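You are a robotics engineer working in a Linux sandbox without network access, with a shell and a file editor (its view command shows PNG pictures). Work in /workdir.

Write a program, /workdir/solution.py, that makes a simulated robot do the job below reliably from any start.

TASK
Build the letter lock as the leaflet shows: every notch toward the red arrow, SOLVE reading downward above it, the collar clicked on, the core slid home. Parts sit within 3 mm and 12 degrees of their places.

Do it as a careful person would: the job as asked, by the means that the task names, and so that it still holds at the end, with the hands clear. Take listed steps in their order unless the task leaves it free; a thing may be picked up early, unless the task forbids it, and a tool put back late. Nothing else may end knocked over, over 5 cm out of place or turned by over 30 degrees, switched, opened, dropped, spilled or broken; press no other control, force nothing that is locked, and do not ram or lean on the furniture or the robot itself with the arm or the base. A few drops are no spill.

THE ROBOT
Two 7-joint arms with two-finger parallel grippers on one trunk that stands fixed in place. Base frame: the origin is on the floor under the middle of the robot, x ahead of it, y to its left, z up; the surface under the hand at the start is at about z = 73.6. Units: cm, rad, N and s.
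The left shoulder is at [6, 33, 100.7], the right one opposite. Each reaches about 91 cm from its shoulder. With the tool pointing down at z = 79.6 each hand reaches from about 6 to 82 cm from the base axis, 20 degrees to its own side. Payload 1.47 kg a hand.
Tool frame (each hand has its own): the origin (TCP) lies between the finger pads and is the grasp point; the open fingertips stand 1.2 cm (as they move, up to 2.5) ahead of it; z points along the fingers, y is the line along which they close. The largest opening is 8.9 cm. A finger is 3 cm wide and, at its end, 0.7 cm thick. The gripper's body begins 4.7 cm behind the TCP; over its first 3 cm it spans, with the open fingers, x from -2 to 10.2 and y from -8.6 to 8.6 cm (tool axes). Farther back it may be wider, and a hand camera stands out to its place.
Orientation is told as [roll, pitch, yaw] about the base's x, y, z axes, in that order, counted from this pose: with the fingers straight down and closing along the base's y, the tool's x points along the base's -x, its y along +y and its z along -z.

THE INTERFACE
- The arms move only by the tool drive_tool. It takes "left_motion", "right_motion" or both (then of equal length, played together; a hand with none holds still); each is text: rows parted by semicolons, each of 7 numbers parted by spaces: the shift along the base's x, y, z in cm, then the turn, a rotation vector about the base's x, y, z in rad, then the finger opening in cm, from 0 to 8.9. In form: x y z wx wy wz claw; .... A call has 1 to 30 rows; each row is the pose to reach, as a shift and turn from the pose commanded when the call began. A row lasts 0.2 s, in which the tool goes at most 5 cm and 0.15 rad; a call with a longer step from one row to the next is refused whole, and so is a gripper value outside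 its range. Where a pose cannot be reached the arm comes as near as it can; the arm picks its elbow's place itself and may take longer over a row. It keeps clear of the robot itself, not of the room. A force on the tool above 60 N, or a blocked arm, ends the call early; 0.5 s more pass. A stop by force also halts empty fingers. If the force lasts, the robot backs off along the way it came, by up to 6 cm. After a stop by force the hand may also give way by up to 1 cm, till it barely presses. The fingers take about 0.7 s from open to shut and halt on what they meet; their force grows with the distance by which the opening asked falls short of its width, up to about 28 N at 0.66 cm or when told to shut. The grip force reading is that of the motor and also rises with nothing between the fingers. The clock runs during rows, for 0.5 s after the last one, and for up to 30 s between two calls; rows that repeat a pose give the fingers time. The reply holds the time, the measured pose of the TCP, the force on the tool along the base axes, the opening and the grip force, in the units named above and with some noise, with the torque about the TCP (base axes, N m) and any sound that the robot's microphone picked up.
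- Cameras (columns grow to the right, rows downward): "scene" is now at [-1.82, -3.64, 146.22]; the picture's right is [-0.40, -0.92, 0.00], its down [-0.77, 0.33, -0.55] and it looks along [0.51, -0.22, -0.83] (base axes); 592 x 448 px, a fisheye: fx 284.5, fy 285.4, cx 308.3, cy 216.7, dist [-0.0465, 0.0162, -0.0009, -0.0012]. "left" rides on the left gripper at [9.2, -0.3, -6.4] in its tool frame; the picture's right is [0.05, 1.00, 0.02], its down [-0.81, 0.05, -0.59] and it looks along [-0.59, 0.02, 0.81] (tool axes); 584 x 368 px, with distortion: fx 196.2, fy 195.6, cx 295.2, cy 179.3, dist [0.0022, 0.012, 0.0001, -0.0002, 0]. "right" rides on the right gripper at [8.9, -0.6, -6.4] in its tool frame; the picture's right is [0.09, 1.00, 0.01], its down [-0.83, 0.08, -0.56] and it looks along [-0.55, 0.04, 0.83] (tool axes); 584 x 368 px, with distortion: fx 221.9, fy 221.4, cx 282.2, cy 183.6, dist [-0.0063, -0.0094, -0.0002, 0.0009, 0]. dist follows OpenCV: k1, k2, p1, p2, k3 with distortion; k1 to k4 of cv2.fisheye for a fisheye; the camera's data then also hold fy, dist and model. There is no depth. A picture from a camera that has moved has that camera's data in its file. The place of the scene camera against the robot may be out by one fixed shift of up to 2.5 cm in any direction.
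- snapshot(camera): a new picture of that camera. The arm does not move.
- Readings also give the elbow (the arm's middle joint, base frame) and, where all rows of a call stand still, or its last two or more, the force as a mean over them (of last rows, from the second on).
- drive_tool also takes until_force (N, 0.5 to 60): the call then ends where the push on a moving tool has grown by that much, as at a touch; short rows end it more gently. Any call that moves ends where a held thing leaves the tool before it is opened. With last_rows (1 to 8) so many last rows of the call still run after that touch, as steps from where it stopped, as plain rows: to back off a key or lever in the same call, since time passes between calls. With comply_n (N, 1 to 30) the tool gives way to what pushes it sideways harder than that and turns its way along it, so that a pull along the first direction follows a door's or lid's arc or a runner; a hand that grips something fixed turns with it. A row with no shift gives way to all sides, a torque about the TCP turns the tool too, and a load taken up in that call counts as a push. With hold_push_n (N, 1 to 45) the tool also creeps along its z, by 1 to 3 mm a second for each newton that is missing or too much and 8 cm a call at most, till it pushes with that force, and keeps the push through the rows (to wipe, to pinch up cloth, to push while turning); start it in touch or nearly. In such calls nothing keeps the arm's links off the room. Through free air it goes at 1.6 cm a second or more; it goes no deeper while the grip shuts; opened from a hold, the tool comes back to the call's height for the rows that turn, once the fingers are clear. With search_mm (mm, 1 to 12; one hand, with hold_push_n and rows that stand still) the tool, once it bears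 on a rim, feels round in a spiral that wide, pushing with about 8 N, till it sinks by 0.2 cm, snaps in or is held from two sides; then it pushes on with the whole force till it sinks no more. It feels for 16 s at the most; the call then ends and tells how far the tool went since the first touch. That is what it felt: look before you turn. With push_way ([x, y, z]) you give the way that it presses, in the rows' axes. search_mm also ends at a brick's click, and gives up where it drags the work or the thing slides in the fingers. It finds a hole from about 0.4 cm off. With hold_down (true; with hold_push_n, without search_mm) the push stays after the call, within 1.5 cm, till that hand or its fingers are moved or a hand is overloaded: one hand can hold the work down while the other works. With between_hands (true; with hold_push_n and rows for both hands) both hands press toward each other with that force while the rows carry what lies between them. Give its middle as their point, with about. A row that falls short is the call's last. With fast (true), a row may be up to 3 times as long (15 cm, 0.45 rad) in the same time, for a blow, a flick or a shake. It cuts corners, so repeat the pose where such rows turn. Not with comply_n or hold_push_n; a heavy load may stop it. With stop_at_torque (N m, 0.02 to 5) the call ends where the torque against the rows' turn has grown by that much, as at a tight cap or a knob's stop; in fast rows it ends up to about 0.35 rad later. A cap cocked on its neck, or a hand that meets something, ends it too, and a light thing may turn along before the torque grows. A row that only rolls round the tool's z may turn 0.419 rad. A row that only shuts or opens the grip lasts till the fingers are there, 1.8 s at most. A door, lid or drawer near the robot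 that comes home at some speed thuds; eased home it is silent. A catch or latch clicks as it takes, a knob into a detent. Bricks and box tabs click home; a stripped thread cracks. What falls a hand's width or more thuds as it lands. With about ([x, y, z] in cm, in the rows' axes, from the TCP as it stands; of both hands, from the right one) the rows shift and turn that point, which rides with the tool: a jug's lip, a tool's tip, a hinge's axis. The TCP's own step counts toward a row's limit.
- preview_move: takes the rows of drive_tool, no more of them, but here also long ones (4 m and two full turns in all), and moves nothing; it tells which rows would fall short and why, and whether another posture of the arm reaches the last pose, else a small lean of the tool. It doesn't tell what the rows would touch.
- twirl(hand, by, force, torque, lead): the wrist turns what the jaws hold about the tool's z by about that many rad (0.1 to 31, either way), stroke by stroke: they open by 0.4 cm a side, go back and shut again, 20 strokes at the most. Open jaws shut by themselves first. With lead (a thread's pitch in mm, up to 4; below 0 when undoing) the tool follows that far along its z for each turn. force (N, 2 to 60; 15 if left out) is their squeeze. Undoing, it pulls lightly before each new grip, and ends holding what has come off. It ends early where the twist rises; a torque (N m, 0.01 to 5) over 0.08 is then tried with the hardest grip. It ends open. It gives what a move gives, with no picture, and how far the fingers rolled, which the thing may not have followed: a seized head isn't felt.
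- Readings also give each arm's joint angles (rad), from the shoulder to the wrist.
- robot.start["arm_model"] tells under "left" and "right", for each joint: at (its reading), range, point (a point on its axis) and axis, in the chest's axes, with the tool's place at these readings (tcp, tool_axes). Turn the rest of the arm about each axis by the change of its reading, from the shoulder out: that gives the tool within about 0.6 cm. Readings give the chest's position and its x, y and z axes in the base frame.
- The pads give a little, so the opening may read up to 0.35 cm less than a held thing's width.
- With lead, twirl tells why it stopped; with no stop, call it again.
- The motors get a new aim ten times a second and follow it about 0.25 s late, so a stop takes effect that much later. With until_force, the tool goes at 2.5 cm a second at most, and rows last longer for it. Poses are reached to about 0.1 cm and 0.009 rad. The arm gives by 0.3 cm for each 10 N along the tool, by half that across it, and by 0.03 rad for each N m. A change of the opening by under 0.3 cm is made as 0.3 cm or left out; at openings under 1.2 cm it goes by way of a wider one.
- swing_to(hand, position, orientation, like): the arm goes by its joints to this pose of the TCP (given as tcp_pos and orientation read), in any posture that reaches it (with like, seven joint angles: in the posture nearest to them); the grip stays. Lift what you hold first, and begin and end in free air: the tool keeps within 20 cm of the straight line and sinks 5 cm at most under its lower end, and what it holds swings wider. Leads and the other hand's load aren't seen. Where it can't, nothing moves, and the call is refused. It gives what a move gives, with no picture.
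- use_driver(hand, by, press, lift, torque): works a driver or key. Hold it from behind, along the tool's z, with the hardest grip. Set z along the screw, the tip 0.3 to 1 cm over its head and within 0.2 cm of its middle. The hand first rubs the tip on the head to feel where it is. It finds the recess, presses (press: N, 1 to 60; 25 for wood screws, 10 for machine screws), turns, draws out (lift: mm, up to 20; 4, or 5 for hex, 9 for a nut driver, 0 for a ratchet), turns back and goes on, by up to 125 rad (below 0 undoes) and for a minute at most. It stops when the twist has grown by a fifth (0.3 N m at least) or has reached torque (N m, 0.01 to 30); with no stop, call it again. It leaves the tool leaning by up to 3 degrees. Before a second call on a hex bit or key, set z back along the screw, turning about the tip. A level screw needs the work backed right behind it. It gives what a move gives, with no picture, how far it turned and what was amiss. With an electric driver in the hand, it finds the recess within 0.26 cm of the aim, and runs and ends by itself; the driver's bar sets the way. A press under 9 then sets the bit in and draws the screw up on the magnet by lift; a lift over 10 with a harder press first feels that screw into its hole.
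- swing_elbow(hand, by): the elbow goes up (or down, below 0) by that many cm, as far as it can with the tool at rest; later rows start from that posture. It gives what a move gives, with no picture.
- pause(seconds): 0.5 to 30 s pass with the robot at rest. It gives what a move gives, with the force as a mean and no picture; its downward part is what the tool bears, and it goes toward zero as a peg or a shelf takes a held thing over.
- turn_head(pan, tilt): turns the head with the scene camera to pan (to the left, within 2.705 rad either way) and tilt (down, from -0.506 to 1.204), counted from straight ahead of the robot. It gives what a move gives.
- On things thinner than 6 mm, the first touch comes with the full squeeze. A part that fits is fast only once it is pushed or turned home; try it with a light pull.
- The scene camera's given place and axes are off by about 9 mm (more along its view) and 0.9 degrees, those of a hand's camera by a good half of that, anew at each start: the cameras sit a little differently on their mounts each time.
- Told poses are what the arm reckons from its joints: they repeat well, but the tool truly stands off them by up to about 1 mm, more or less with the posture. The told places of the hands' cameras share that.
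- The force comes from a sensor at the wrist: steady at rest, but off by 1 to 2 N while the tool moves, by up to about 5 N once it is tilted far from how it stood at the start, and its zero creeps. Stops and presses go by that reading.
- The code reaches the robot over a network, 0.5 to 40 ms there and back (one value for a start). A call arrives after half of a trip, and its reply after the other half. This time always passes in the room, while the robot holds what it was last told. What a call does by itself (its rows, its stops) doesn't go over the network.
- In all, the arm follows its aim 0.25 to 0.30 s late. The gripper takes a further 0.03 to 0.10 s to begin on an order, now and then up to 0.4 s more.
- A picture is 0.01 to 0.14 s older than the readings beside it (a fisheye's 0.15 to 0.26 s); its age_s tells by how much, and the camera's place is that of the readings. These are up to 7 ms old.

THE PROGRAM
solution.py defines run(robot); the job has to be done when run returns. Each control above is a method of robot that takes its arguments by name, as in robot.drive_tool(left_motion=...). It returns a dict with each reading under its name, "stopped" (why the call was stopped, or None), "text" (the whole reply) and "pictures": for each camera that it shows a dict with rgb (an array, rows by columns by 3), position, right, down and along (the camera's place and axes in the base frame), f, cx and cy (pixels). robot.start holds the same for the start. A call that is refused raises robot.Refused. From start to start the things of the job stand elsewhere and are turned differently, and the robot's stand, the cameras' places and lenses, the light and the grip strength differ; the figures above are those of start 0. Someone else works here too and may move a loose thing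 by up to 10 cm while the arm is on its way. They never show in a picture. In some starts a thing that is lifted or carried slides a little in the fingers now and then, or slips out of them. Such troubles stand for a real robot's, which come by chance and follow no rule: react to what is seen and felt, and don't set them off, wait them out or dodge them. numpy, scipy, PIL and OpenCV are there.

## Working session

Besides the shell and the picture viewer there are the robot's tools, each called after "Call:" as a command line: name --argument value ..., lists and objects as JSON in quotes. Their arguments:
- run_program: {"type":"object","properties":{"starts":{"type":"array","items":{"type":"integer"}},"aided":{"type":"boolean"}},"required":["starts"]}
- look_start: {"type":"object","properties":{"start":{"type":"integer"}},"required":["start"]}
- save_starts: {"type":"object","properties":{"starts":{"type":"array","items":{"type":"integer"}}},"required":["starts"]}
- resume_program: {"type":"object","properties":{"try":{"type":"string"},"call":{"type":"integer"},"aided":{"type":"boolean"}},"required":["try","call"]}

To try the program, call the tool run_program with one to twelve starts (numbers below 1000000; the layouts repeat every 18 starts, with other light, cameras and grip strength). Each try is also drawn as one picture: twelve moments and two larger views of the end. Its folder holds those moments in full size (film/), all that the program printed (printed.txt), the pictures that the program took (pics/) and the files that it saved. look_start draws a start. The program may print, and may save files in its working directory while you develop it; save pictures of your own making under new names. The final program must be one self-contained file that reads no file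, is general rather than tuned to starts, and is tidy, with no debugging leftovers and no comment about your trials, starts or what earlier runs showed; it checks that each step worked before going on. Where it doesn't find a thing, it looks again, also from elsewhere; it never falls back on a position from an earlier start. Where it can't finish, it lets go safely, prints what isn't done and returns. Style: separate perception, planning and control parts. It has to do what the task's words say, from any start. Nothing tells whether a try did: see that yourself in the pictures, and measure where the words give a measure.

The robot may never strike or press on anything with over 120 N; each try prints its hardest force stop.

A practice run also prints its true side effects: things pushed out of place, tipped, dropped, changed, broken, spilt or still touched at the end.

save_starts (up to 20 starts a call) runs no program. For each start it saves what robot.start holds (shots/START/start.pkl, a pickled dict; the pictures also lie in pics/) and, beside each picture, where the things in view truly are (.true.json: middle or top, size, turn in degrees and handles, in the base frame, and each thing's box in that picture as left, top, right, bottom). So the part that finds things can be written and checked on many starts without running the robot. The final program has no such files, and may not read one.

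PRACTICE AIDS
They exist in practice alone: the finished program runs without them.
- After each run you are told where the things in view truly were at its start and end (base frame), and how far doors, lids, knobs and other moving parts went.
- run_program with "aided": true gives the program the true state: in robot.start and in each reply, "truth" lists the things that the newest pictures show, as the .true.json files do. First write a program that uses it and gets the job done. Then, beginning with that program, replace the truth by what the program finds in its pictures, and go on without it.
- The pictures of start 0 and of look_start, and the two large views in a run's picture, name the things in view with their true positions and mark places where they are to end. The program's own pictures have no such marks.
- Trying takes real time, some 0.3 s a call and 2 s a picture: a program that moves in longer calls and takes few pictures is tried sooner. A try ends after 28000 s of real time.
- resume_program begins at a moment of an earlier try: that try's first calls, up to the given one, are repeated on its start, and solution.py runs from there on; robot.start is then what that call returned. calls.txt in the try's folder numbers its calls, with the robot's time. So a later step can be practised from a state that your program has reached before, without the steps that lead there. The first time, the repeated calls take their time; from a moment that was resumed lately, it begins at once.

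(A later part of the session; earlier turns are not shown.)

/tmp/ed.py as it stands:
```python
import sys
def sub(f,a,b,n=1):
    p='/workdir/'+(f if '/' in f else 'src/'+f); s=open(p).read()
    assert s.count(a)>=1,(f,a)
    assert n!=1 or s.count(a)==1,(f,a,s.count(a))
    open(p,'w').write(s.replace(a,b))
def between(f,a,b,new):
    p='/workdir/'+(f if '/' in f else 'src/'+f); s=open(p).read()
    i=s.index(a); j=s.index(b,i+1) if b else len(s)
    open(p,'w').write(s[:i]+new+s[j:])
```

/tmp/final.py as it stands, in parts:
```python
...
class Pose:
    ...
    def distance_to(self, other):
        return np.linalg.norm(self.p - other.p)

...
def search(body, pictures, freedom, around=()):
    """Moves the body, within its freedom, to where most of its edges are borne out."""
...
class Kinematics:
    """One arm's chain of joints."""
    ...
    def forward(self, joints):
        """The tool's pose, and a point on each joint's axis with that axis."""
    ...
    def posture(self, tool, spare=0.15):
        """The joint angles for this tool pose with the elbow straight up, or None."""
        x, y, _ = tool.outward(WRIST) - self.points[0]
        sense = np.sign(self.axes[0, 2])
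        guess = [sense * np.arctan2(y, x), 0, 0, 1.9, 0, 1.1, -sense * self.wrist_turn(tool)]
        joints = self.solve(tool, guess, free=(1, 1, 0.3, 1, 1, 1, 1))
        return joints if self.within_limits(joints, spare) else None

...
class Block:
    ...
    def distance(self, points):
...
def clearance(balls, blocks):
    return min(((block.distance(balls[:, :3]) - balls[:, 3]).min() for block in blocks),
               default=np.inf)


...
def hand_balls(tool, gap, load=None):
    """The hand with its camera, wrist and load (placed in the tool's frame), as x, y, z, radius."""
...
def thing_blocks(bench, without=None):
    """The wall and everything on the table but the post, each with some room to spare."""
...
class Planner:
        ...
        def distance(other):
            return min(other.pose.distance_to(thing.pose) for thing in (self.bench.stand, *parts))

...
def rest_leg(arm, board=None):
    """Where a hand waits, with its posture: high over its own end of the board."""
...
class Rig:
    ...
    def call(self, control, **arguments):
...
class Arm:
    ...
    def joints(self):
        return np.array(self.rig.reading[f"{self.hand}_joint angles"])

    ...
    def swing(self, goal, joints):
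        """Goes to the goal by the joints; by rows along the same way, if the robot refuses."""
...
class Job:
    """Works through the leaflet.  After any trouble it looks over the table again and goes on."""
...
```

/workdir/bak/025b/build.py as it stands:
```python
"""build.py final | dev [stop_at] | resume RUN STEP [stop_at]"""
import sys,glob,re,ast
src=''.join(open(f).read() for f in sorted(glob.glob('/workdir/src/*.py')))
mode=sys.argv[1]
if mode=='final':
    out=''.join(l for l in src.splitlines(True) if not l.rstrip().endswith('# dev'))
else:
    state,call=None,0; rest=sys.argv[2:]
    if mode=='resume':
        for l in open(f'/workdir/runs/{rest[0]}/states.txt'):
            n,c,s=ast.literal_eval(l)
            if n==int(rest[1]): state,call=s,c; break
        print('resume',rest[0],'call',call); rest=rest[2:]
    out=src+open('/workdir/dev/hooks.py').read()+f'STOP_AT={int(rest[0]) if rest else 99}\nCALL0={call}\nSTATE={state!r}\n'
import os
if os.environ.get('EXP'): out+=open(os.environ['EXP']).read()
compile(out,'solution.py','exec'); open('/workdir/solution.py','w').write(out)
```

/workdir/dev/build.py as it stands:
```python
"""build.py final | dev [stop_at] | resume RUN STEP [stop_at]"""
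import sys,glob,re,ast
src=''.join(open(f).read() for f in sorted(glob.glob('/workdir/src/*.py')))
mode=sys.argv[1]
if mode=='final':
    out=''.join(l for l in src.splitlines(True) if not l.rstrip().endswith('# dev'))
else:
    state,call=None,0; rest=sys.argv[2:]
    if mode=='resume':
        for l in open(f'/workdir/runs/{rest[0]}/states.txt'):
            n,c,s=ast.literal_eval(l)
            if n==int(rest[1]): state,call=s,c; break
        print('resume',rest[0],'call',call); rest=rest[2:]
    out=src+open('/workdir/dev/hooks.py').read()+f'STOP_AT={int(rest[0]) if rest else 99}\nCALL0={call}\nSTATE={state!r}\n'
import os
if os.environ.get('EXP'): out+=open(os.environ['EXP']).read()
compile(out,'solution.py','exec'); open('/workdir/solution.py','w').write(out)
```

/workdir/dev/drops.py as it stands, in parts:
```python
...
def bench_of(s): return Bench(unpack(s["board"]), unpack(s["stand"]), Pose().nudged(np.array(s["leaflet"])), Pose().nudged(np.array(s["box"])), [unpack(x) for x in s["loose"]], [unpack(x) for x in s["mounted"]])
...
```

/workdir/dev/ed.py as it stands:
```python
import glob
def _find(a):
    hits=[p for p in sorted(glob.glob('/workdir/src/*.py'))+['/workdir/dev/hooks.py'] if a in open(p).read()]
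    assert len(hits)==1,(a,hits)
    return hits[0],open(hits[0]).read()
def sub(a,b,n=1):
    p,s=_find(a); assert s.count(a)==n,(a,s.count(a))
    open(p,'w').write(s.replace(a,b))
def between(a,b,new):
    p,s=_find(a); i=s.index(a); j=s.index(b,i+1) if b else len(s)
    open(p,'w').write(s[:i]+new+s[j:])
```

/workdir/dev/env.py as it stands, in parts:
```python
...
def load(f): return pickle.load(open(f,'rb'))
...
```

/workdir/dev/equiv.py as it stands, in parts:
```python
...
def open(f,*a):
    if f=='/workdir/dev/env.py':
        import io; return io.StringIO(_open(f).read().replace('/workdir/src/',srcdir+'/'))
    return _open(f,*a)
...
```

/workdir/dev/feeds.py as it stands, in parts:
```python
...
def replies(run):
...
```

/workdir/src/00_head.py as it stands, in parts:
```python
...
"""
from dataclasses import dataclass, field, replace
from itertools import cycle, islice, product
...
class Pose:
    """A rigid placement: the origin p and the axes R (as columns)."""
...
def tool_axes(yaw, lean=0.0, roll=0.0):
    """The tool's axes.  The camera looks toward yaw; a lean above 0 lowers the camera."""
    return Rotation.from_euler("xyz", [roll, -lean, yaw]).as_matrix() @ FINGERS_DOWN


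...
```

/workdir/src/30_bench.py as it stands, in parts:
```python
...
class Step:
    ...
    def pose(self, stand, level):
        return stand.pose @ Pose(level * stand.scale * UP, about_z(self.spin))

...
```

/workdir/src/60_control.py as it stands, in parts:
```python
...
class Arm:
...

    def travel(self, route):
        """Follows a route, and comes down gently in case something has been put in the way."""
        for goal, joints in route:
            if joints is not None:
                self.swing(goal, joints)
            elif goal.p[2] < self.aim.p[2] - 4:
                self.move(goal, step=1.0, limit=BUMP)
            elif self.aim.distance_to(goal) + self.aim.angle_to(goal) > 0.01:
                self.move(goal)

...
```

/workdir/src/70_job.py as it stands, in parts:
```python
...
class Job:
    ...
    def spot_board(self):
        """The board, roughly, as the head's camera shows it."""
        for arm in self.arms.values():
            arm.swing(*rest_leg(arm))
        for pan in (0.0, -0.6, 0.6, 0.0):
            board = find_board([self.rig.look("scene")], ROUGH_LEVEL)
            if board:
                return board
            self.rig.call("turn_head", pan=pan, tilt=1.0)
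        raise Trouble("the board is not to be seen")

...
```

View /workdir/runs/031_start207/film.png

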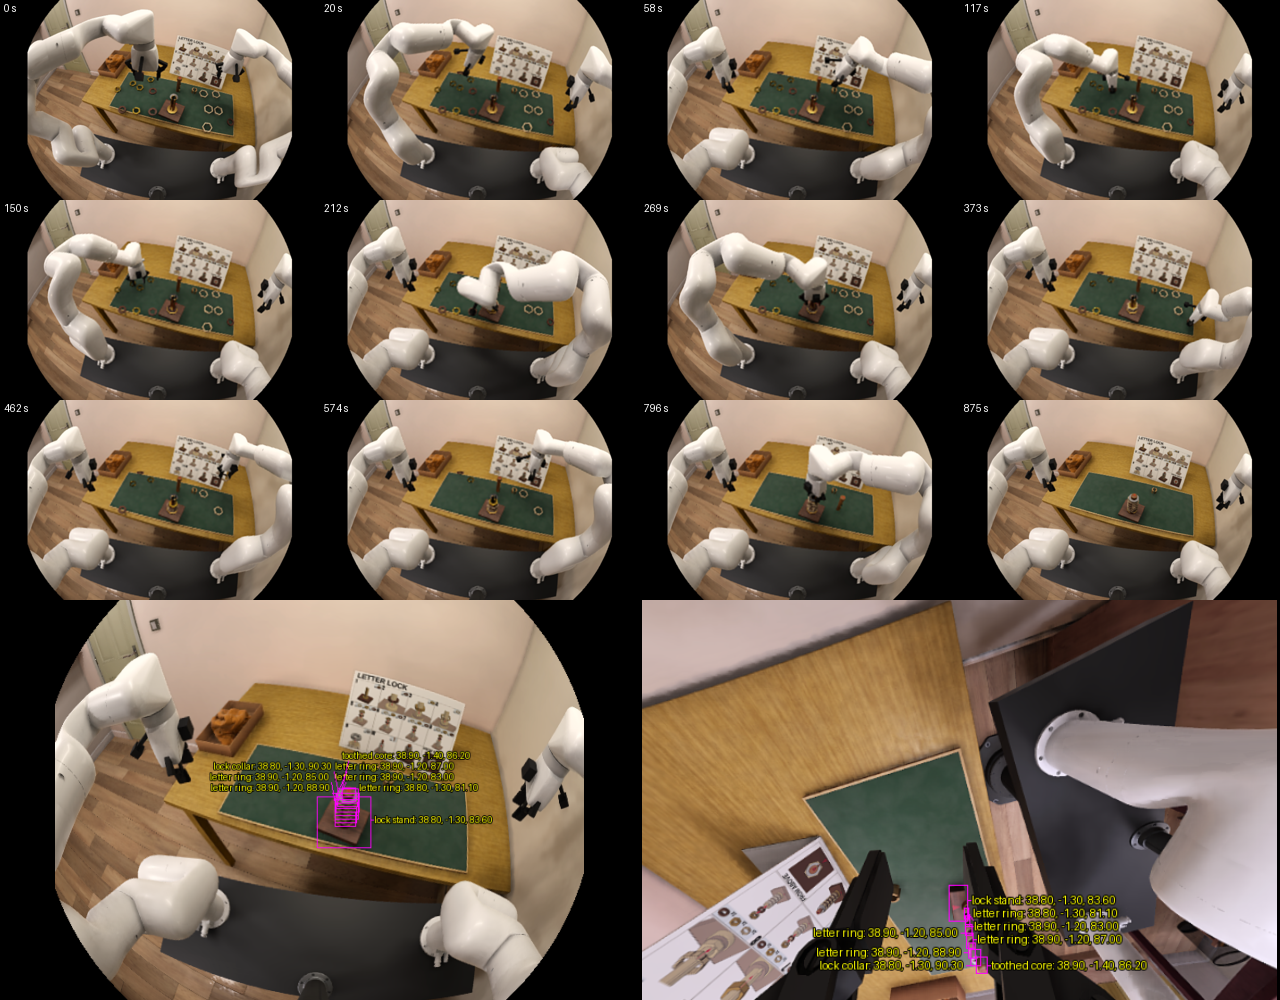

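```bash
cd /workdir && cat > dev/wall2.py <<'E'
import sys,re; runs=sys.argv[1:]; sys.argv=['x']
exec(open('/workdir/dev/drops.py').read())
def knee(K,q):
    T,P,A=K.forward(q); return P[4]+A[4]*((P[3]-P[4])@A[4]),P,A
for run in runs:
    if not os.path.exists(f'runs/{run}/states.txt'): continue
    s=int(run.split('start')[1]); st=load(f'shots/{s if os.path.exists(f"shots/{s}") else s%18}/start.pkl'); b=bench_of(ast.literal_eval(open(f'runs/{run}/states.txt').readline())[2])
    K=Kinematics(st,'right'); wall=thing_blocks(b)[0]
    Q=[np.array(ast.literal_eval(re.search(r'right_joint angles: (\[.*?\])',l)[1])) for l in open(f'runs/{run}/replies.txt') if 'right_joint angles' in l]
    D=[]
    for a,c in zip(Q,Q[1:]):
        d=[]
        for q in np.linspace(a,c,int(np.abs(a-c).sum()/0.4)+2):
            k,P,A=knee(K,q); d.append(wall.distance(np.array([k,P[3],P[5]])))
        D.append(np.min(d,axis=0))
    k,P,A=knee(K,Q[0])
    D=np.array(D); print(run,s%18,'yaw %.2f'%b.board.pose.yaw,'start',wall.distance(k[None]).round(1),'first swing',D[0].round(1),'later',D[4:].min(0).round(1), np.linalg.norm(k-P[3]).round(1))
    if s==207:
        for q in np.linspace(Q[0],Q[3],12): k,P,A=knee(K,q); print(q.round(2),k.round(1),wall.distance(np.array([k,P[3],P[5]])).round(1))
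E
python3 dev/wall2.py $(ls runs | grep -E "^0(15|16|19|24|25|30|31)")
```

```text
015_start1 1 yaw 0.02 start [13.2] first swing [12.8 13.5 20.2] later [20.1 20.3 16.3] 7.8
015_start14 14 yaw -0.20 start [2.5] first swing [ 2.5  6.2 22.2] later [23.3 21.4 17.2] 7.7
015_start15 15 yaw 0.24 start [36.4] first swing [36.4 37.7 41.3] later [34.1 37.2 17.8] 7.8
015_start8 8 yaw 0.25 start [38.8] first swing [38.8 41.1 47.2] later [36.4 38.8 19. ] 7.8
019_start20 2 yaw -0.18 start [20.6] first swing [14.9 14.8 21. ] later [16.8 15.9 14.5] 7.8
019_start21 3 yaw -0.01 start [17.4] first swing [17.3 18.4 27.9] later [22.  24.8 13.6] 7.8
019_start22 4 yaw -0.08 start [9.6] first swing [ 8.  10.4 25.5] later [19.5 22.  12.3] 7.7
019_start24 6 yaw 0.08 start [20.2] first swing [17.7 17.3 16.9] later [15.7 17.3  9.1] 7.7
024_start109 1 yaw 0.02 start [11.3] first swing [10.7 11.8 19.8] later [20.  20.3 16.1] 7.8
024_start113 5 yaw 0.23 start [29.9] first swing [29.9 33.8 46.5] later [37.5 40.7 19. ] 7.8
024_start115 7 yaw 0.23 start [55.5] first swing [54.7 54.9 35. ] later [37.6 39.  17.4] 7.8
024_start116 8 yaw 0.25 start [32.5] first swing [32.5 36.1 46.8] later [38.  39.2 19.1] 7.8
024_start117 9 yaw -0.14 start [9.5] first swing [ 9.5 11.4 26.5] later [24.1 23.5 18.5] 7.8
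024_start120 12 yaw -0.18 start [13.] first swing [13.  16.9 36.5] later [31.3 34.4 21.8] 7.8
024_start121 13 yaw 0.11 start [23.7] first swing [20.7 20.3 17.3] later [19.9 20.  16.8] 7.7
024_start122 14 yaw -0.20 start [34.5] first swing [23.4 23.3 27.4] later [23.5 23.4 18.4] 7.7
024_start123 15 yaw 0.24 start [34.4] first swing [34.4 35.9 41.1] later [34.1 37.2 21.4] 7.8
024_start125 17 yaw -0.02 start [23.5] first swing [21.6 22.7 29.9] later [24.9 21.7 15.8] 7.7
025_start126 0 yaw -0.23 start [45.3] first swing [31.9 31.8 36.4] later [29.5 31.6 18.1] 7.8
025_start128 2 yaw -0.18 start [20.2] first swing [14.3 14.3 20.9] later [16.8 15.6 15. ] 7.8
025_start129 3 yaw -0.01 start [28.6] first swing [24.3 24.6 28.3] later [27.9 26.7 16.8] 7.8
025_start133 7 yaw 0.22 start [26.8] first swing [26.8 31.1 36.2] later [35.2 37.9 17.2] 7.8
025_start136 10 yaw 0.05 start [23.6] first swing [19.7 20.4 24.4] later [21.3 23.4 14.5] 7.8
025_start140 14 yaw -0.20 start [37.2] first swing [23.4 23.3 27.3] later [20.  21.3 12.8] 7.7
030_start126 0 yaw -0.23 start [45.1] first swing [31.8 31.7 36.3] later [23.9 26.6 13.8] 7.8
030_start209 11 yaw 0.20 start [26.] first swing [24.6 24.4 21.7] later [20.2 22.4 11.5] 7.8
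030_start232 16 yaw -0.13 start [3.8] first swing [ 3.8  5.7 19.8] later [16.8 13.2 14.3] 7.8
030_start245 11 yaw 0.20 start [25.3] first swing [24.1 24.  21.5] later [22.5 23.4 15.6] 7.8
030_start252 0 yaw -0.23 start [16.8] first swing [16.8 18.5 36.9] later [23.9 26.6 14. ] 7.8
030_start275 5 yaw 0.23 start [30.2] first swing [30.2 34.1 42.6] later [37.8 41.  19.4] 7.8
031_start207 9 yaw -0.14 start [7.9] first swing [ 6.3  9.1 24.6] later [24.3 23.6 20. ] 7.7
[ 1.57 -0.64 -1.17  2.05 -0.59  1.41 -2.54] [ 14.2 -51.9 131.8] [ 7.9 10.4 30.6]
[ 1.42 -0.66 -1.06  2.08 -0.54  1.42 -2.14] [ 11.1 -52.4 132. ] [ 6.9  9.6 28.4]
[ 1.27 -0.67 -0.95  2.12 -0.48  1.43 -1.74] [  7.9 -52.5 132.2] [ 6.4  9.2 26.6]
[ 1.12 -0.68 -0.85  2.15 -0.43  1.44 -1.34] [  4.8 -52.  132.4] [ 6.4  9.2 25.1]
[ 0.97 -0.7  -0.74  2.19 -0.37  1.45 -0.94] [  1.7 -51.  132.7] [ 7.   9.7 24.1]
[ 0.82 -0.71 -0.64  2.22 -0.32  1.46 -0.54] [ -1.3 -49.5 132.8] [ 8.1 10.7 23.4]
[ 0.67 -0.72 -0.53  2.25 -0.27  1.47 -0.14] [ -4.  -47.4 133. ] [ 9.8 12.1 23.2]
[ 0.52 -0.74 -0.42  2.29 -0.21  1.48  0.26] [ -6.3 -44.9 133.1] [11.9 13.9 23.4]
[ 0.37 -0.75 -0.32  2.32 -0.16  1.48  0.66] [ -8.2 -42.  133.1] [14.6 16.1 23.9]
[ 0.22 -0.76 -0.21  2.36 -0.11  1.49  1.06] [ -9.5 -38.8 133.1] [17.6 18.6 24.6]
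[ 0.07 -0.78 -0.11  2.39 -0.05  1.5   1.46] [-10.4 -35.3 133. ] [20.9 21.5 25.5]
[-0.08 -0.79  0.    2.42  0.    1.51  1.86] [-10.5 -31.6 132.8] [24.5 24.5 26.4]
031_start212 14 yaw -0.20 start [0.1] first swing [ 0.1  3.8 25.6] later [23.3 21.5 18.7] 7.8
031_start217 1 yaw 0.02 start [10.7] first swing [10.7 11.8 20.1] later [21.1 20.8 17.3] 7.7
031_start249 15 yaw 0.24 start [23.] first swing [21.4 26.5 29.7] later [34.2 37.3 20.8] 7.7
031_start254 2 yaw -0.18 start [14.6] first swing [10.5 11.1 21. ] later [16.9 15.9 15. ] 7.7
031_start264 12 yaw -0.18 start [14.9] first swing [14.9 18.2 39.5] later [26.9 29.8 15. ] 7.8
031_start278 8 yaw 0.25 start [35.7] first swing [35.3 38.8 39.8] later [38.1 38.9 18.9] 7.7
```

```bash
cd /workdir && sed -n 1,30p src/00_head.py && python3 - <<'E'
exec(open('dev/ed.py').read())
sub('''        for arm in self.arms.values():
            arm.swing(*rest_leg(arm))
''','''        for arm in self.arms.values():
            arm.raise_elbow()
            arm.swing(*rest_leg(arm))
''')
sub('''    def travel(self, route):
''','''    def raise_elbow(self):
        """An elbow that stands out sideways could brush the wall in a swing."""
        with suppress(Trouble):
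            self.rig.call("swing_elbow", hand=self.hand, by=20)

    def travel(self, route):
''')
sub("from dataclasses import","from contextlib import suppress\nfrom dataclasses import")
E
cat > dev/wall3.py <<'E'
import sys,re; sys.argv=['x']
exec(open('/workdir/dev/drops.py').read())
def knee(K,q):
    T,P,A=K.forward(q); return P[4]+A[4]*((P[3]-P[4])@A[4]),P,A
B={}
for run in sorted(os.listdir('runs')):
    if run>='015' and os.path.exists(f'runs/{run}/states.txt'):
        B[int(run.split('start')[1])%18]=bench_of(ast.literal_eval(open(f'runs/{run}/states.txt').readline())[2])
out=[]
for s in sorted(int(x) for x in os.listdir('shots') if x.isdigit()):
    st=load(f'shots/{s}/start.pkl'); K=Kinematics(st,'right'); wall=thing_blocks(B[s%18])[0]
    q0=np.array(st['right_joint angles']); tool=Pose([31,-35,106],tool_axes(1.2)); q1=K.posture(tool)
    d=np.array([[*wall.distance(np.array([knee(K,q)[0]])),clearance(hand_balls(K.forward(q)[0],8.9),[wall])] for q in np.linspace(q0,q1,30)])
    out.append((d[:,0].min(),s,s%18,d[0].round(1),d.min(0).round(1),q0.round(2),st['right_tcp_pos']))
for o in sorted(out)[:16]: print(*o[1:])
print()
for o in sorted(out,key=lambda o:o[4][1])[:8]: print(*o[1:])
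E
python3 dev/wall3.py
```

```text
"""Builds the letter lock: five layers of spacer, tumbler and letter ring, then collar and core.

Perception fits edge models of the parts to the pictures of the hand cameras, planning picks
hands, grips and viewpoints that are in reach and clear of everything, control moves the arms,
and the job ties them together and checks every step.  Units: cm, rad, N.
"""
from dataclasses import dataclass, field, replace
from itertools import cycle, islice, product

import cv2
import numpy as np
from scipy.spatial.transform import Rotation

WORD = "SOLVE"
HANDS = ("left", "right")
SIDE = {"left": 1, "right": -1}
OTHER = {"left": "right", "right": "left"}
UP = np.array([0.0, 0.0, 1.0])
SIXTH = np.pi / 3
WIDE_OPEN = 8.9
CAMERA_PLACE, WRIST = (8.9, 0.0, -6.2), (0.0, 0.0, -24.7)  # roughly, in the tool's frame
ROUGH_LEVEL = 75.4  # of the board, until the hand cameras have measured it
SEEN, SURE = 0.3, 0.45  # the shares of its edges that show when a thing is found, or beyond doubt


class Trouble(Exception):
    """A step did not work out."""


# ======================================================================================
212 14 [ 0.1 24.1] [ 0.1 16.5] [ 1.28 -0.95 -0.63  2.11 -0.52  1.84 -2.41] [34.23, -31.17, 112.1]
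214 16 [ 3.2 28.7] [1.3 8.6] [ 1.62 -0.64 -0.93  2.04 -0.5   1.52 -2.31] [42.19, -19.02, 106.68]
236 2 [ 4.3 30.9] [ 1.8 10. ] [ 1.63 -0.63 -0.92  2.02 -0.49  1.54 -2.32] [42.23, -18.87, 107.4]
14 14 [ 2.5 20.8] [ 2.5 16.3] [ 1.33 -0.8  -0.96  2.04 -0.64  1.62 -2.64] [44.23, -36.56, 106.55]
272 2 [ 5.2 29.1] [ 2.6 10. ] [ 1.6  -0.56 -0.97  1.93 -0.46  1.55 -2.43] [44.73, -21.27, 108.67]
230 14 [ 3.5 22.5] [ 3.5 16.4] [ 1.13 -0.81 -0.79  2.22 -0.54  1.56 -2.62] [39.7, -33.91, 105.02]
232 16 [ 3.8 22.6] [3.8 8.6] [ 1.12 -0.6  -0.61  2.07 -0.33  1.58 -2.55] [39.09, -24.74, 110.42]
207 9 [ 7.9 27. ] [ 6.3 15. ] [ 1.57 -0.64 -1.17  2.05 -0.59  1.41 -2.54] [48.32, -28.49, 101.59]
250 16 [ 6.5 23.2] [6.4 8.5] [ 0.97 -0.56 -0.56  2.25 -0.29  1.38 -2.6 ] [39.45, -24.22, 104.12]
268 16 [ 8.4 27.1] [7.4 8.6] [ 1.14 -0.46 -0.65  2.15 -0.28  1.38 -2.54] [41.42, -20.59, 104.8]
202 4 [ 8.8 33. ] [ 7.5 14.2] [ 1.6  -0.66 -0.92  2.07 -0.51  1.52 -2.31] [41.85, -19.87, 106.15]
16 16 [ 9.4 27.7] [7.9 8.6] [ 1.14 -0.44 -0.66  2.2  -0.28  1.31 -2.54] [41.73, -20.03, 102.69]
220 4 [14.1 28.9] [ 9.5 13.9] [ 1.79 -0.45 -1.4   1.94 -0.46  1.31 -2.61] [51.96, -24.75, 100.81]
218 2 [12.7 32.3] [ 9.5 10. ] [ 1.15 -0.35 -0.64  2.1  -0.21  1.33 -2.55] [42.85, -17.56, 104.28]
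261 9 [ 9.6 28.9] [ 9.6 15.2] [ 1.11 -0.63 -0.61  2.12 -0.34  1.56 -2.54] [38.8, -25.23, 109.25]
200 2 [15.9 36.2] [ 9.9 10. ] [ 1.3  -0.25 -0.75  2.02 -0.18  1.31 -2.53] [44.18, -13.9, 103.89]

258 6 [22.4 29.4] [19.6  4.5] [ 0.37  0.02  0.09  1.78 -0.    1.34 -2.67] [49.42, -11.13, 104.85]
6 6 [21.1 30. ] [18.3  4.6] [ 0.56 -0.11 -0.04  1.91 -0.    1.34 -2.62] [44.98, -10.88, 105.25]
276 6 [21.9 30.9] [19.1  4.6] [ 0.46 -0.08  0.06  1.93  0.    1.29 -2.62] [45.22, -9.96, 103.67]
204 6 [16.8 31.4] [15.2  4.7] [ 0.85 -0.3  -0.19  2.04 -0.05  1.39 -2.46] [37.93, -9.93, 107.03]
240 6 [19.5 34.3] [17.5  4.7] [ 0.68 -0.21 -0.    1.9   0.    1.45 -2.47] [38.48, -7.11, 109.44]
222 6 [21.1 37. ] [18.2  4.8] [ 0.65 -0.14  0.06  1.84  0.01  1.44 -2.43] [38.9, -4.23, 108.99]
229 13 [24.7 35.5] [21.   4.8] [ 0.46  0.04  0.16  1.84 -0.01  1.25 -2.52] [46.07, -4.57, 101.66]
265 13 [24.5 37.9] [22.1  4.8] [ 0.3   0.23  0.38  1.48 -0.09  1.44 -2.46] [49.97, -1.66, 106.65]
```

```bash
cd /workdir && cat > dev/exp_elbow.py <<'E'

def run(robot):
    job = Job(robot)
    for arm in job.arms.values():
        p0, q0 = arm.pose, arm.joints
        arm.raise_elbow()
        t = job.rig.reading["text"]
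        print(arm.hand, q0.round(2)[[0,2,4,6]], "->", arm.joints.round(2)[[0,2,4,6]], "moved %.2f" % arm.pose.distance_to(p0), [l for l in t.splitlines() if "leant" in l or "stop" in l or ("elbow" in l and "_elbow" not in l)])
        arm.swing(*rest_leg(arm))
        t = job.rig.reading["text"]
        if "leant" in t: print("LEANT in swing")
E
EXP=dev/exp_elbow.py python3 dev/build.py dev
```

```text
(no output)
```

Call:
run_program --starts '[207,214,236,272,212,220]' --aided true

```text
start 207: the program ran to its end; ended at 14 s after 4 calls; force stops 0; side effects: none; picture: runs/032_start207/film.png
truly, at the start (base frame, cm): lock stand middle [38.8, -1.3, 83.6], turned 72.0 degrees; spacer ring middle [36.9, 10.1, 76.7], turned -48.0 degrees; brass tumbler middle [35.9, 20.0, 76.9], turned 139.0 degrees; letter ring middle [30.3, -23.3, 76.9], turned -93.0 degrees; spacer ring middle [35.2, -40.3, 76.7], turned 139.0 degrees; brass tumbler middle [57.1, 27.9, 76.9], turned -106.0 degrees; letter ring middle [42.6, -31.7, 76.9], turned 8.0 degrees; spacer ring middle [35.4, 29.3, 76.7], turned -42.0 degrees; brass tumbler middle [50.4, 37.5, 76.9], turned 138.0 degrees; letter ring middle [43.0, -24.7, 76.9], turned 63.0 degrees; spacer ring middle [69.2, 25.4, 76.4], turned -149.0 degrees; brass tumbler middle [62.4, 15.9, 76.9], turned -77.0 degrees; letter ring middle [55.9, -31.4, 76.9], turned -110.0 degrees; spacer ring middle [52.5, 12.7, 76.7], turned -4.0 degrees; brass tumbler middle [54.0, 21.9, 76.9], turned 150.0 degrees; letter ring middle [55.0, -21.9, 76.9], turned -38.0 degrees
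truly, at the end (base frame, cm): lock stand middle [38.8, -1.3, 83.6], turned 72.0 degrees; spacer ring middle [36.9, 10.1, 76.7], turned -48.0 degrees; brass tumbler middle [35.9, 20.0, 76.9], turned 139.0 degrees; letter ring middle [30.3, -23.3, 76.9], turned -93.0 degrees; spacer ring middle [35.2, -40.3, 76.7], turned 139.0 degrees; brass tumbler middle [57.1, 27.9, 76.9], turned -106.0 degrees; letter ring middle [42.6, -31.7, 76.9], turned 8.0 degrees; spacer ring middle [35.4, 29.3, 76.7], turned -42.0 degrees; brass tumbler middle [50.4, 37.5, 76.9], turned 138.0 degrees; letter ring middle [43.0, -24.7, 76.9], turned 63.0 degrees; spacer ring middle [69.2, 25.4, 76.4], turned -149.0 degrees; brass tumbler middle [62.4, 15.9, 76.9], turned -77.0 degrees; letter ring middle [55.9, -31.4, 76.9], turned -110.0 degrees; spacer ring middle [52.5, 12.7, 76.7], turned -4.0 degrees; brass tumbler middle [54.0, 21.9, 76.9], turned 150.0 degrees; letter ring middle [55.0, -21.9, 76.9], turned -38.0 degrees
left [ 0.91 -0.26 -0.09 -2.46] -> [ 0.91 -0.26 -0.09 -2.46] moved 0.01 []
right [ 1.57 -1.17 -0.59 -2.54] -> [ 0.99 -0.8  -0.2  -2.87] moved 0.03 []

start 214: the program ran to its end; ended at 14 s after 4 calls; force stops 0; side effects: none; picture: runs/032_start214/film.png
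truly, at the start (base frame, cm): lock stand middle [42.1, 1.3, 83.3], turned 106.0 degrees; spacer ring middle [31.5, 24.6, 76.3], turned -113.0 degrees; brass tumbler middle [34.7, 38.3, 76.8], turned 155.0 degrees; letter ring middle [51.9, -32.5, 76.8], turned -67.0 degrees; spacer ring middle [28.3, -1.0, 76.3], turned 44.0 degrees; brass tumbler middle [40.2, 16.8, 76.8], turned 174.0 degrees; letter ring middle [39.5, -31.9, 76.8], turned -133.0 degrees; spacer ring middle [29.1, -24.8, 76.6], turned 83.0 degrees; brass tumbler middle [51.9, 19.8, 76.8], turned -24.0 degrees; letter ring middle [38.0, -17.0, 76.8], turned -178.0 degrees; spacer ring middle [70.3, 27.4, 75.3], turned -172.0 degrees; brass tumbler middle [53.8, 0.3, 76.8], turned 178.0 degrees; letter ring middle [32.4, -34.0, 76.8], turned -35.0 degrees; spacer ring middle [40.3, 29.2, 76.6], turned -53.0 degrees; brass tumbler middle [48.1, 45.0, 76.1], turned 169.0 degrees; letter ring middle [54.1, -19.4, 76.8], turned -159.0 degrees
truly, at the end (base frame, cm): lock stand middle [42.1, 1.3, 83.3], turned 106.0 degrees; spacer ring middle [31.5, 24.6, 76.3], turned -113.0 degrees; brass tumbler middle [34.7, 38.3, 76.8], turned 155.0 degrees; letter ring middle [51.9, -32.5, 76.8], turned -67.0 degrees; spacer ring middle [28.3, -1.0, 76.3], turned 44.0 degrees; brass tumbler middle [40.2, 16.8, 76.8], turned 174.0 degrees; letter ring middle [39.5, -31.9, 76.8], turned -133.0 degrees; spacer ring middle [29.1, -24.8, 76.6], turned 83.0 degrees; brass tumbler middle [51.9, 19.8, 76.8], turned -24.0 degrees; letter ring middle [38.0, -17.0, 76.8], turned -178.0 degrees; spacer ring middle [70.3, 27.4, 75.3], turned -172.0 degrees; brass tumbler middle [53.8, 0.3, 76.8], turned 178.0 degrees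; letter ring middle [32.4, -34.0, 76.8], turned -35.0 degrees; spacer ring middle [40.3, 29.2, 76.6], turned -53.0 degrees; brass tumbler middle [48.1, 45.0, 76.1], turned 169.0 degrees; letter ring middle [54.1, -19.4, 76.8], turned -159.0 degrees
left [ 0.92 -0.25 -0.08 -2.46] -> [ 0.92 -0.25 -0.08 -2.46] moved 0.01 []
right [ 1.62 -0.93 -0.5  -2.31] -> [ 0.98 -0.5  -0.18 -2.61] moved 0.06 []

start 236: the program ran to its end; ended at 13 s after 4 calls; force stops 0; side effects: none; picture: runs/032_start236/film.png
truly, at the start (base frame, cm): lock stand middle [45.5, 1.4, 83.3], turned -5.0 degrees; spacer ring middle [45.6, 17.2, 76.7], turned 95.0 degrees; brass tumbler middle [43.7, 26.5, 76.9], turned 86.0 degrees; letter ring middle [38.7, -13.7, 76.9], turned 74.0 degrees; spacer ring middle [66.5, -0.5, 76.7], turned 21.0 degrees; brass tumbler middle [67.1, 29.0, 76.9], turned 180.0 degrees; letter ring middle [47.1, -36.9, 76.9], turned 101.0 degrees; spacer ring middle [46.1, -11.4, 76.7], turned -23.0 degrees; brass tumbler middle [50.7, 39.2, 76.9], turned 67.0 degrees; letter ring middle [51.3, -29.2, 76.9], turned -164.0 degrees; spacer ring middle [73.1, 20.7, 76.7], turned -13.0 degrees; brass tumbler middle [60.6, 41.9, 75.6], turned -90.0 degrees; letter ring middle [65.3, -20.4, 76.9], turned -50.0 degrees; spacer ring middle [35.6, -29.6, 76.7], turned 165.0 degrees; brass tumbler middle [59.8, 20.3, 76.9], turned 148.0 degrees; letter ring middle [64.9, -28.7, 76.9], turned 45.0 degrees
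truly, at the end (base frame, cm): lock stand middle [45.5, 1.4, 83.3], turned -5.0 degrees; spacer ring middle [45.6, 17.2, 76.7], turned 95.0 degrees; brass tumbler middle [43.7, 26.5, 76.9], turned 86.0 degrees; letter ring middle [38.7, -13.7, 76.9], turned 74.0 degrees; spacer ring middle [66.5, -0.5, 76.7], turned 21.0 degrees; brass tumbler middle [67.1, 29.0, 76.9], turned 180.0 degrees; letter ring middle [47.1, -36.9, 76.9], turned 101.0 degrees; spacer ring middle [46.1, -11.4, 76.7], turned -23.0 degrees; brass tumbler middle [50.7, 39.2, 76.9], turned 67.0 degrees; letter ring middle [51.3, -29.2, 76.9], turned -164.0 degrees; spacer ring middle [73.1, 20.7, 76.7], turned -13.0 degrees; brass tumbler middle [60.6, 41.9, 75.6], turned -90.0 degrees; letter ring middle [65.3, -20.4, 76.9], turned -50.0 degrees; spacer ring middle [35.6, -29.6, 76.7], turned 165.0 degrees; brass tumbler middle [59.8, 20.3, 76.9], turned 148.0 degrees; letter ring middle [64.9, -28.7, 76.9], turned 45.0 degrees
left [ 1.   -0.35 -0.16 -2.44] -> [ 1.   -0.35 -0.16 -2.44] moved 0.01 []
right [ 1.63 -0.92 -0.49 -2.31] -> [ 0.98 -0.5  -0.17 -2.61] moved 0.04 []

start 272: the program ran to its end; ended at 14 s after 4 calls; force stops 0; side effects: none; picture: runs/032_start272/film.png
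truly, at the start (base frame, cm): lock stand middle [45.5, 1.4, 83.3], turned -5.0 degrees; spacer ring middle [45.6, 17.2, 76.7], turned 95.0 degrees; brass tumbler middle [43.7, 26.5, 76.9], turned 86.0 degrees; letter ring middle [38.7, -13.7, 76.9], turned 74.0 degrees; spacer ring middle [66.5, -0.5, 76.7], turned 21.0 degrees; brass tumbler middle [67.1, 29.0, 76.9], turned 180.0 degrees; letter ring middle [47.1, -36.9, 76.9], turned 101.0 degrees; spacer ring middle [46.1, -11.4, 76.7], turned -23.0 degrees; brass tumbler middle [50.7, 39.2, 76.9], turned 67.0 degrees; letter ring middle [51.3, -29.2, 76.9], turned -164.0 degrees; spacer ring middle [73.1, 20.7, 76.7], turned -13.0 degrees; brass tumbler middle [60.6, 41.9, 75.6], turned -90.0 degrees; letter ring middle [65.3, -20.4, 76.9], turned -50.0 degrees; spacer ring middle [35.6, -29.6, 76.7], turned 165.0 degrees; brass tumbler middle [59.8, 20.3, 76.9], turned 148.0 degrees; letter ring middle [64.9, -28.7, 76.9], turned 45.0 degrees
truly, at the end (base frame, cm): lock stand middle [45.5, 1.4, 83.3], turned -5.0 degrees; spacer ring middle [45.6, 17.2, 76.7], turned 95.0 degrees; brass tumbler middle [43.7, 26.5, 76.9], turned 86.0 degrees; letter ring middle [38.7, -13.7, 76.9], turned 74.0 degrees; spacer ring middle [66.5, -0.5, 76.7], turned 21.0 degrees; brass tumbler middle [67.1, 29.0, 76.9], turned 180.0 degrees; letter ring middle [47.1, -36.9, 76.9], turned 101.0 degrees; spacer ring middle [46.1, -11.4, 76.7], turned -23.0 degrees; brass tumbler middle [50.7, 39.2, 76.9], turned 67.0 degrees; letter ring middle [51.3, -29.2, 76.9], turned -164.0 degrees; spacer ring middle [73.1, 20.7, 76.7], turned -13.0 degrees; brass tumbler middle [60.6, 41.9, 75.6], turned -90.0 degrees; letter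 ring middle [65.3, -20.4, 76.9], turned -50.0 degrees; spacer ring middle [35.6, -29.6, 76.7], turned 165.0 degrees; brass tumbler middle [59.8, 20.3, 76.9], turned 148.0 degrees; letter ring middle [64.9, -28.7, 76.9], turned 45.0 degrees
left [ 1.28 -0.74 -0.26 -2.51] -> [ 1.03 -0.54 -0.16 -2.59] moved 0.02 []
right [ 1.6  -0.97 -0.46 -2.43] -> [ 1.2  -0.74 -0.24 -2.63] moved 0.03 []

start 212: the program ran to its end; ended at 14 s after 4 calls; force stops 0; side effects: none; picture: runs/032_start212/film.png
truly, at the start (base frame, cm): lock stand middle [43.3, -3.3, 83.5], turned -84.0 degrees; spacer ring middle [56.4, 12.8, 76.6], turned 17.0 degrees; brass tumbler middle [46.4, 26.0, 76.8], turned 80.0 degrees; letter ring middle [37.4, -21.4, 76.8], turned 171.0 degrees; spacer ring middle [32.9, -44.0, 76.6], turned 30.0 degrees; brass tumbler middle [51.7, 22.9, 76.8], turned -5.0 degrees; letter ring middle [37.2, -30.4, 76.8], turned -150.0 degrees; spacer ring middle [43.7, 15.6, 76.6], turned 103.0 degrees; brass tumbler middle [44.9, 7.4, 76.8], turned 163.0 degrees; letter ring middle [53.4, -22.3, 76.8], turned 95.0 degrees; spacer ring middle [66.8, 28.5, 76.6], turned -159.0 degrees; brass tumbler middle [60.6, 36.3, 76.1], turned 65.0 degrees; letter ring middle [62.1, -29.2, 76.8], turned 164.0 degrees; spacer ring middle [76.4, 15.0, 76.4], turned -103.0 degrees; brass tumbler middle [72.9, 8.7, 76.8], turned -60.0 degrees; letter ring middle [50.6, -43.7, 76.8], turned 158.0 degrees
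truly, at the end (base frame, cm): lock stand middle [43.3, -3.3, 83.5], turned -84.0 degrees; spacer ring middle [56.4, 12.8, 76.6], turned 17.0 degrees; brass tumbler middle [46.4, 26.0, 76.8], turned 80.0 degrees; letter ring middle [37.4, -21.4, 76.8], turned 171.0 degrees; spacer ring middle [32.9, -44.0, 76.6], turned 30.0 degrees; brass tumbler middle [51.7, 22.9, 76.8], turned -5.0 degrees; letter ring middle [37.2, -30.4, 76.8], turned -150.0 degrees; spacer ring middle [43.7, 15.6, 76.6], turned 103.0 degrees; brass tumbler middle [44.9, 7.4, 76.8], turned 163.0 degrees; letter ring middle [53.4, -22.3, 76.8], turned 95.0 degrees; spacer ring middle [66.8, 28.5, 76.6], turned -159.0 degrees; brass tumbler middle [60.6, 36.3, 76.1], turned 65.0 degrees; letter ring middle [62.1, -29.2, 76.8], turned 164.0 degrees; spacer ring middle [76.4, 15.0, 76.4], turned -103.0 degrees; brass tumbler middle [72.9, 8.7, 76.8], turned -60.0 degrees; letter ring middle [50.6, -43.7, 76.8], turned 158.0 degrees
left [ 0.4   0.24 -0.02 -2.49] -> [ 0.4   0.24 -0.02 -2.49] moved 0.00 []
right [ 1.28 -0.63 -0.52 -2.41] -> [ 0.52 -0.28 -0.18 -2.86] moved 0.01 []

start 220: the program ran to its end; ended at 14 s after 4 calls; force stops 0; side effects: none; picture: runs/032_start220/film.png
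truly, at the start (base frame, cm): lock stand middle [31.7, -2.0, 82.3], turned 15.0 degrees; spacer ring middle [54.6, 13.0, 75.7], turned 125.0 degrees; brass tumbler middle [32.5, 24.3, 75.9], turned 114.0 degrees; letter ring middle [44.6, -15.2, 75.9], turned 58.0 degrees; spacer ring middle [40.6, 25.4, 75.7], turned 34.0 degrees; brass tumbler middle [33.4, 39.1, 75.5], turned 79.0 degrees; letter ring middle [30.6, -28.4, 75.9], turned -49.0 degrees; spacer ring middle [43.0, 31.6, 75.7], turned 83.0 degrees; brass tumbler middle [57.2, 22.0, 75.9], turned -16.0 degrees; letter ring middle [56.0, -20.9, 75.9], turned 137.0 degrees; spacer ring middle [46.6, 0.5, 75.7], turned -164.0 degrees; brass tumbler middle [53.4, 31.8, 75.9], turned 123.0 degrees; letter ring middle [50.4, -29.1, 75.9], turned -106.0 degrees; spacer ring middle [28.4, -39.7, 75.7], turned -179.0 degrees; brass tumbler middle [42.9, 39.9, 74.6], turned 168.0 degrees; letter ring middle [42.4, -40.1, 75.9], turned 75.0 degrees
truly, at the end (base frame, cm): lock stand middle [31.7, -2.0, 82.3], turned 15.0 degrees; spacer ring middle [54.6, 13.0, 75.7], turned 125.0 degrees; brass tumbler middle [32.5, 24.3, 75.9], turned 114.0 degrees; letter ring middle [44.6, -15.2, 75.9], turned 58.0 degrees; spacer ring middle [40.6, 25.4, 75.7], turned 34.0 degrees; brass tumbler middle [33.4, 39.1, 75.5], turned 79.0 degrees; letter ring middle [30.6, -28.4, 75.9], turned -49.0 degrees; spacer ring middle [43.0, 31.6, 75.7], turned 83.0 degrees; brass tumbler middle [57.2, 22.0, 75.9], turned -16.0 degrees; letter ring middle [56.0, -20.9, 75.9], turned 137.0 degrees; spacer ring middle [46.6, 0.5, 75.7], turned -164.0 degrees; brass tumbler middle [53.4, 31.8, 75.9], turned 123.0 degrees; letter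 ring middle [50.4, -29.1, 75.9], turned -106.0 degrees; spacer ring middle [28.4, -39.7, 75.7], turned -179.0 degrees; brass tumbler middle [42.9, 39.9, 74.6], turned 168.0 degrees; letter ring middle [42.4, -40.1, 75.9], turned 75.0 degrees
left [ 1.24 -0.72 -0.34 -2.5 ] -> [ 0.74 -0.35 -0.13 -2.69] moved 0.02 []
right [ 1.79 -1.4  -0.46 -2.61] -> [ 1.46 -1.24 -0.1  -2.88] moved 0.10 []
```

```bash
cd /workdir && cat > dev/wall4.py <<'E'
import sys,re; runs=sys.argv[1:]; sys.argv=['x']
exec(open('/workdir/dev/drops.py').read())
def knee(K,q):
    T,P,A=K.forward(q); return P[4]+A[4]*((P[3]-P[4])@A[4])
B={}
for run in sorted(os.listdir('runs')):
    if run>='015' and os.path.exists(f'runs/{run}/states.txt'):
        B[int(run.split('start')[1])%18]=bench_of(ast.literal_eval(open(f'runs/{run}/states.txt').readline())[2])
for run in runs:
    s=int(run.split('start')[1]); st=load(f'shots/{s}/start.pkl'); K=Kinematics(st,'right'); wall=thing_blocks(B[s%18])[0]
    Q=[np.array(ast.literal_eval(re.search(r'right_joint angles: (\[.*?\])',l)[1])) for l in open(f'runs/{run}/replies.txt') if 'right_joint angles' in l]
    print(run,[wall.distance(np.array([knee(K,q) for q in np.linspace(a,c,8)])).round(1) for a,c in zip(Q[1:],Q[2:])])
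E
python3 dev/wall4.py $(ls runs | grep ^032); sed -n 3p runs/032_start220/replies.txt | sed 's/left_tcp.*right_tcp_pos/ ... right_tcp_pos/'
```

```text
032_start207 [array([ 7.8,  9.1, 10.6, 12.3, 14.1, 15.9, 17.9, 19.8]), array([19.8, 18. , 16.9, 16.6, 17.2, 18.8, 21.3, 24.7])]
032_start212 [array([ 0.1,  1.3,  2.7,  4.5,  6.5,  8.7, 11. , 13.4]), array([13.4, 14.4, 15.6, 16.9, 18.3, 19.9, 21.6, 23.4])]
032_start214 [array([ 3.3,  4. ,  5. ,  6.2,  7.5,  9. , 10.6, 12.2]), array([12.2, 11. , 10.4, 10.5, 11.3, 13. , 15.3, 18.2])]
032_start220 [array([14.1, 15.3, 16.7, 18.1, 19.6, 21.2, 22.8, 24.4]), array([24.4, 20.8, 18. , 16.3, 16.1, 17.8, 21.2, 26.2])]
032_start236 [array([ 4.3,  4.9,  5.8,  6.9,  8.2,  9.6, 11.1, 12.6]), array([12.6, 11.3, 10.6, 10.5, 11.2, 12.7, 14.9, 17.7])]
032_start272 [array([ 5.2,  5.8,  6.5,  7.3,  8.2,  9.1, 10.1, 11.1]), array([11.1,  9.5,  8.5,  8.5,  9.4, 11.3, 14.1, 17.8])]
[3] swing_elbow {'hand': 'right', 'by': 20} t=6 :: time_s: 8.3 |  ... right_tcp_pos: [51.94, -24.67, 100.76] | right_orientation: [0.002, 0.002, -0.002] | right_wrist_force: [0.3, 0.3, 0.0] | right_wrist_torque: [-0.04, 0.04, 0.0] | right_finger_gap: 8.88 | right_gripper_force: 0.1 | right_joint angles: [1.463, -0.103, -1.241, 1.958, -0.103, 1.22, -2.88] | right_elbow: [10.79, -34.91, 129.99] | right hand out of reach, approached as far as the arm can: row 1 | chest position: [0.02, 0.01, 100.7] | chest axes: [[1.0, 0.0, 0.0], [0.0, 1.0, 0.0001], [0.0, -0.0001, 1.0]] | head pan, tilt: [0.159, 0.932]
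```

```bash
cd /workdir && python3 dev/build.py final && cp solution.py /tmp/final.py && python3 dev/lint.py; awk 'length>100' solution.py | wc -l; grep -n -i -E "# dev|open\(|truth|note\(|pickle|start [0-9]|trial|debug" solution.py; wc -l solution.py; head -5 runs/031_start207/calls.txt | cut -c1-300; mkdir -p bak/028 && cp -r src solution.py bak/028/
```

```text
unused def run
UNDEFINED self top
0
630:    trials = []
635:        trials.append((sum(support(body, [picture]) for body, picture in fits), fits[0][0]))
636:    pose = best_first(trials)[0][1].pose
2108 solution.py
1 5.6 s swing_to
2 8.3 s swing_to
3 9.1 s swing_to
4 13.2 s swing_to
5 14.2 s pause
```

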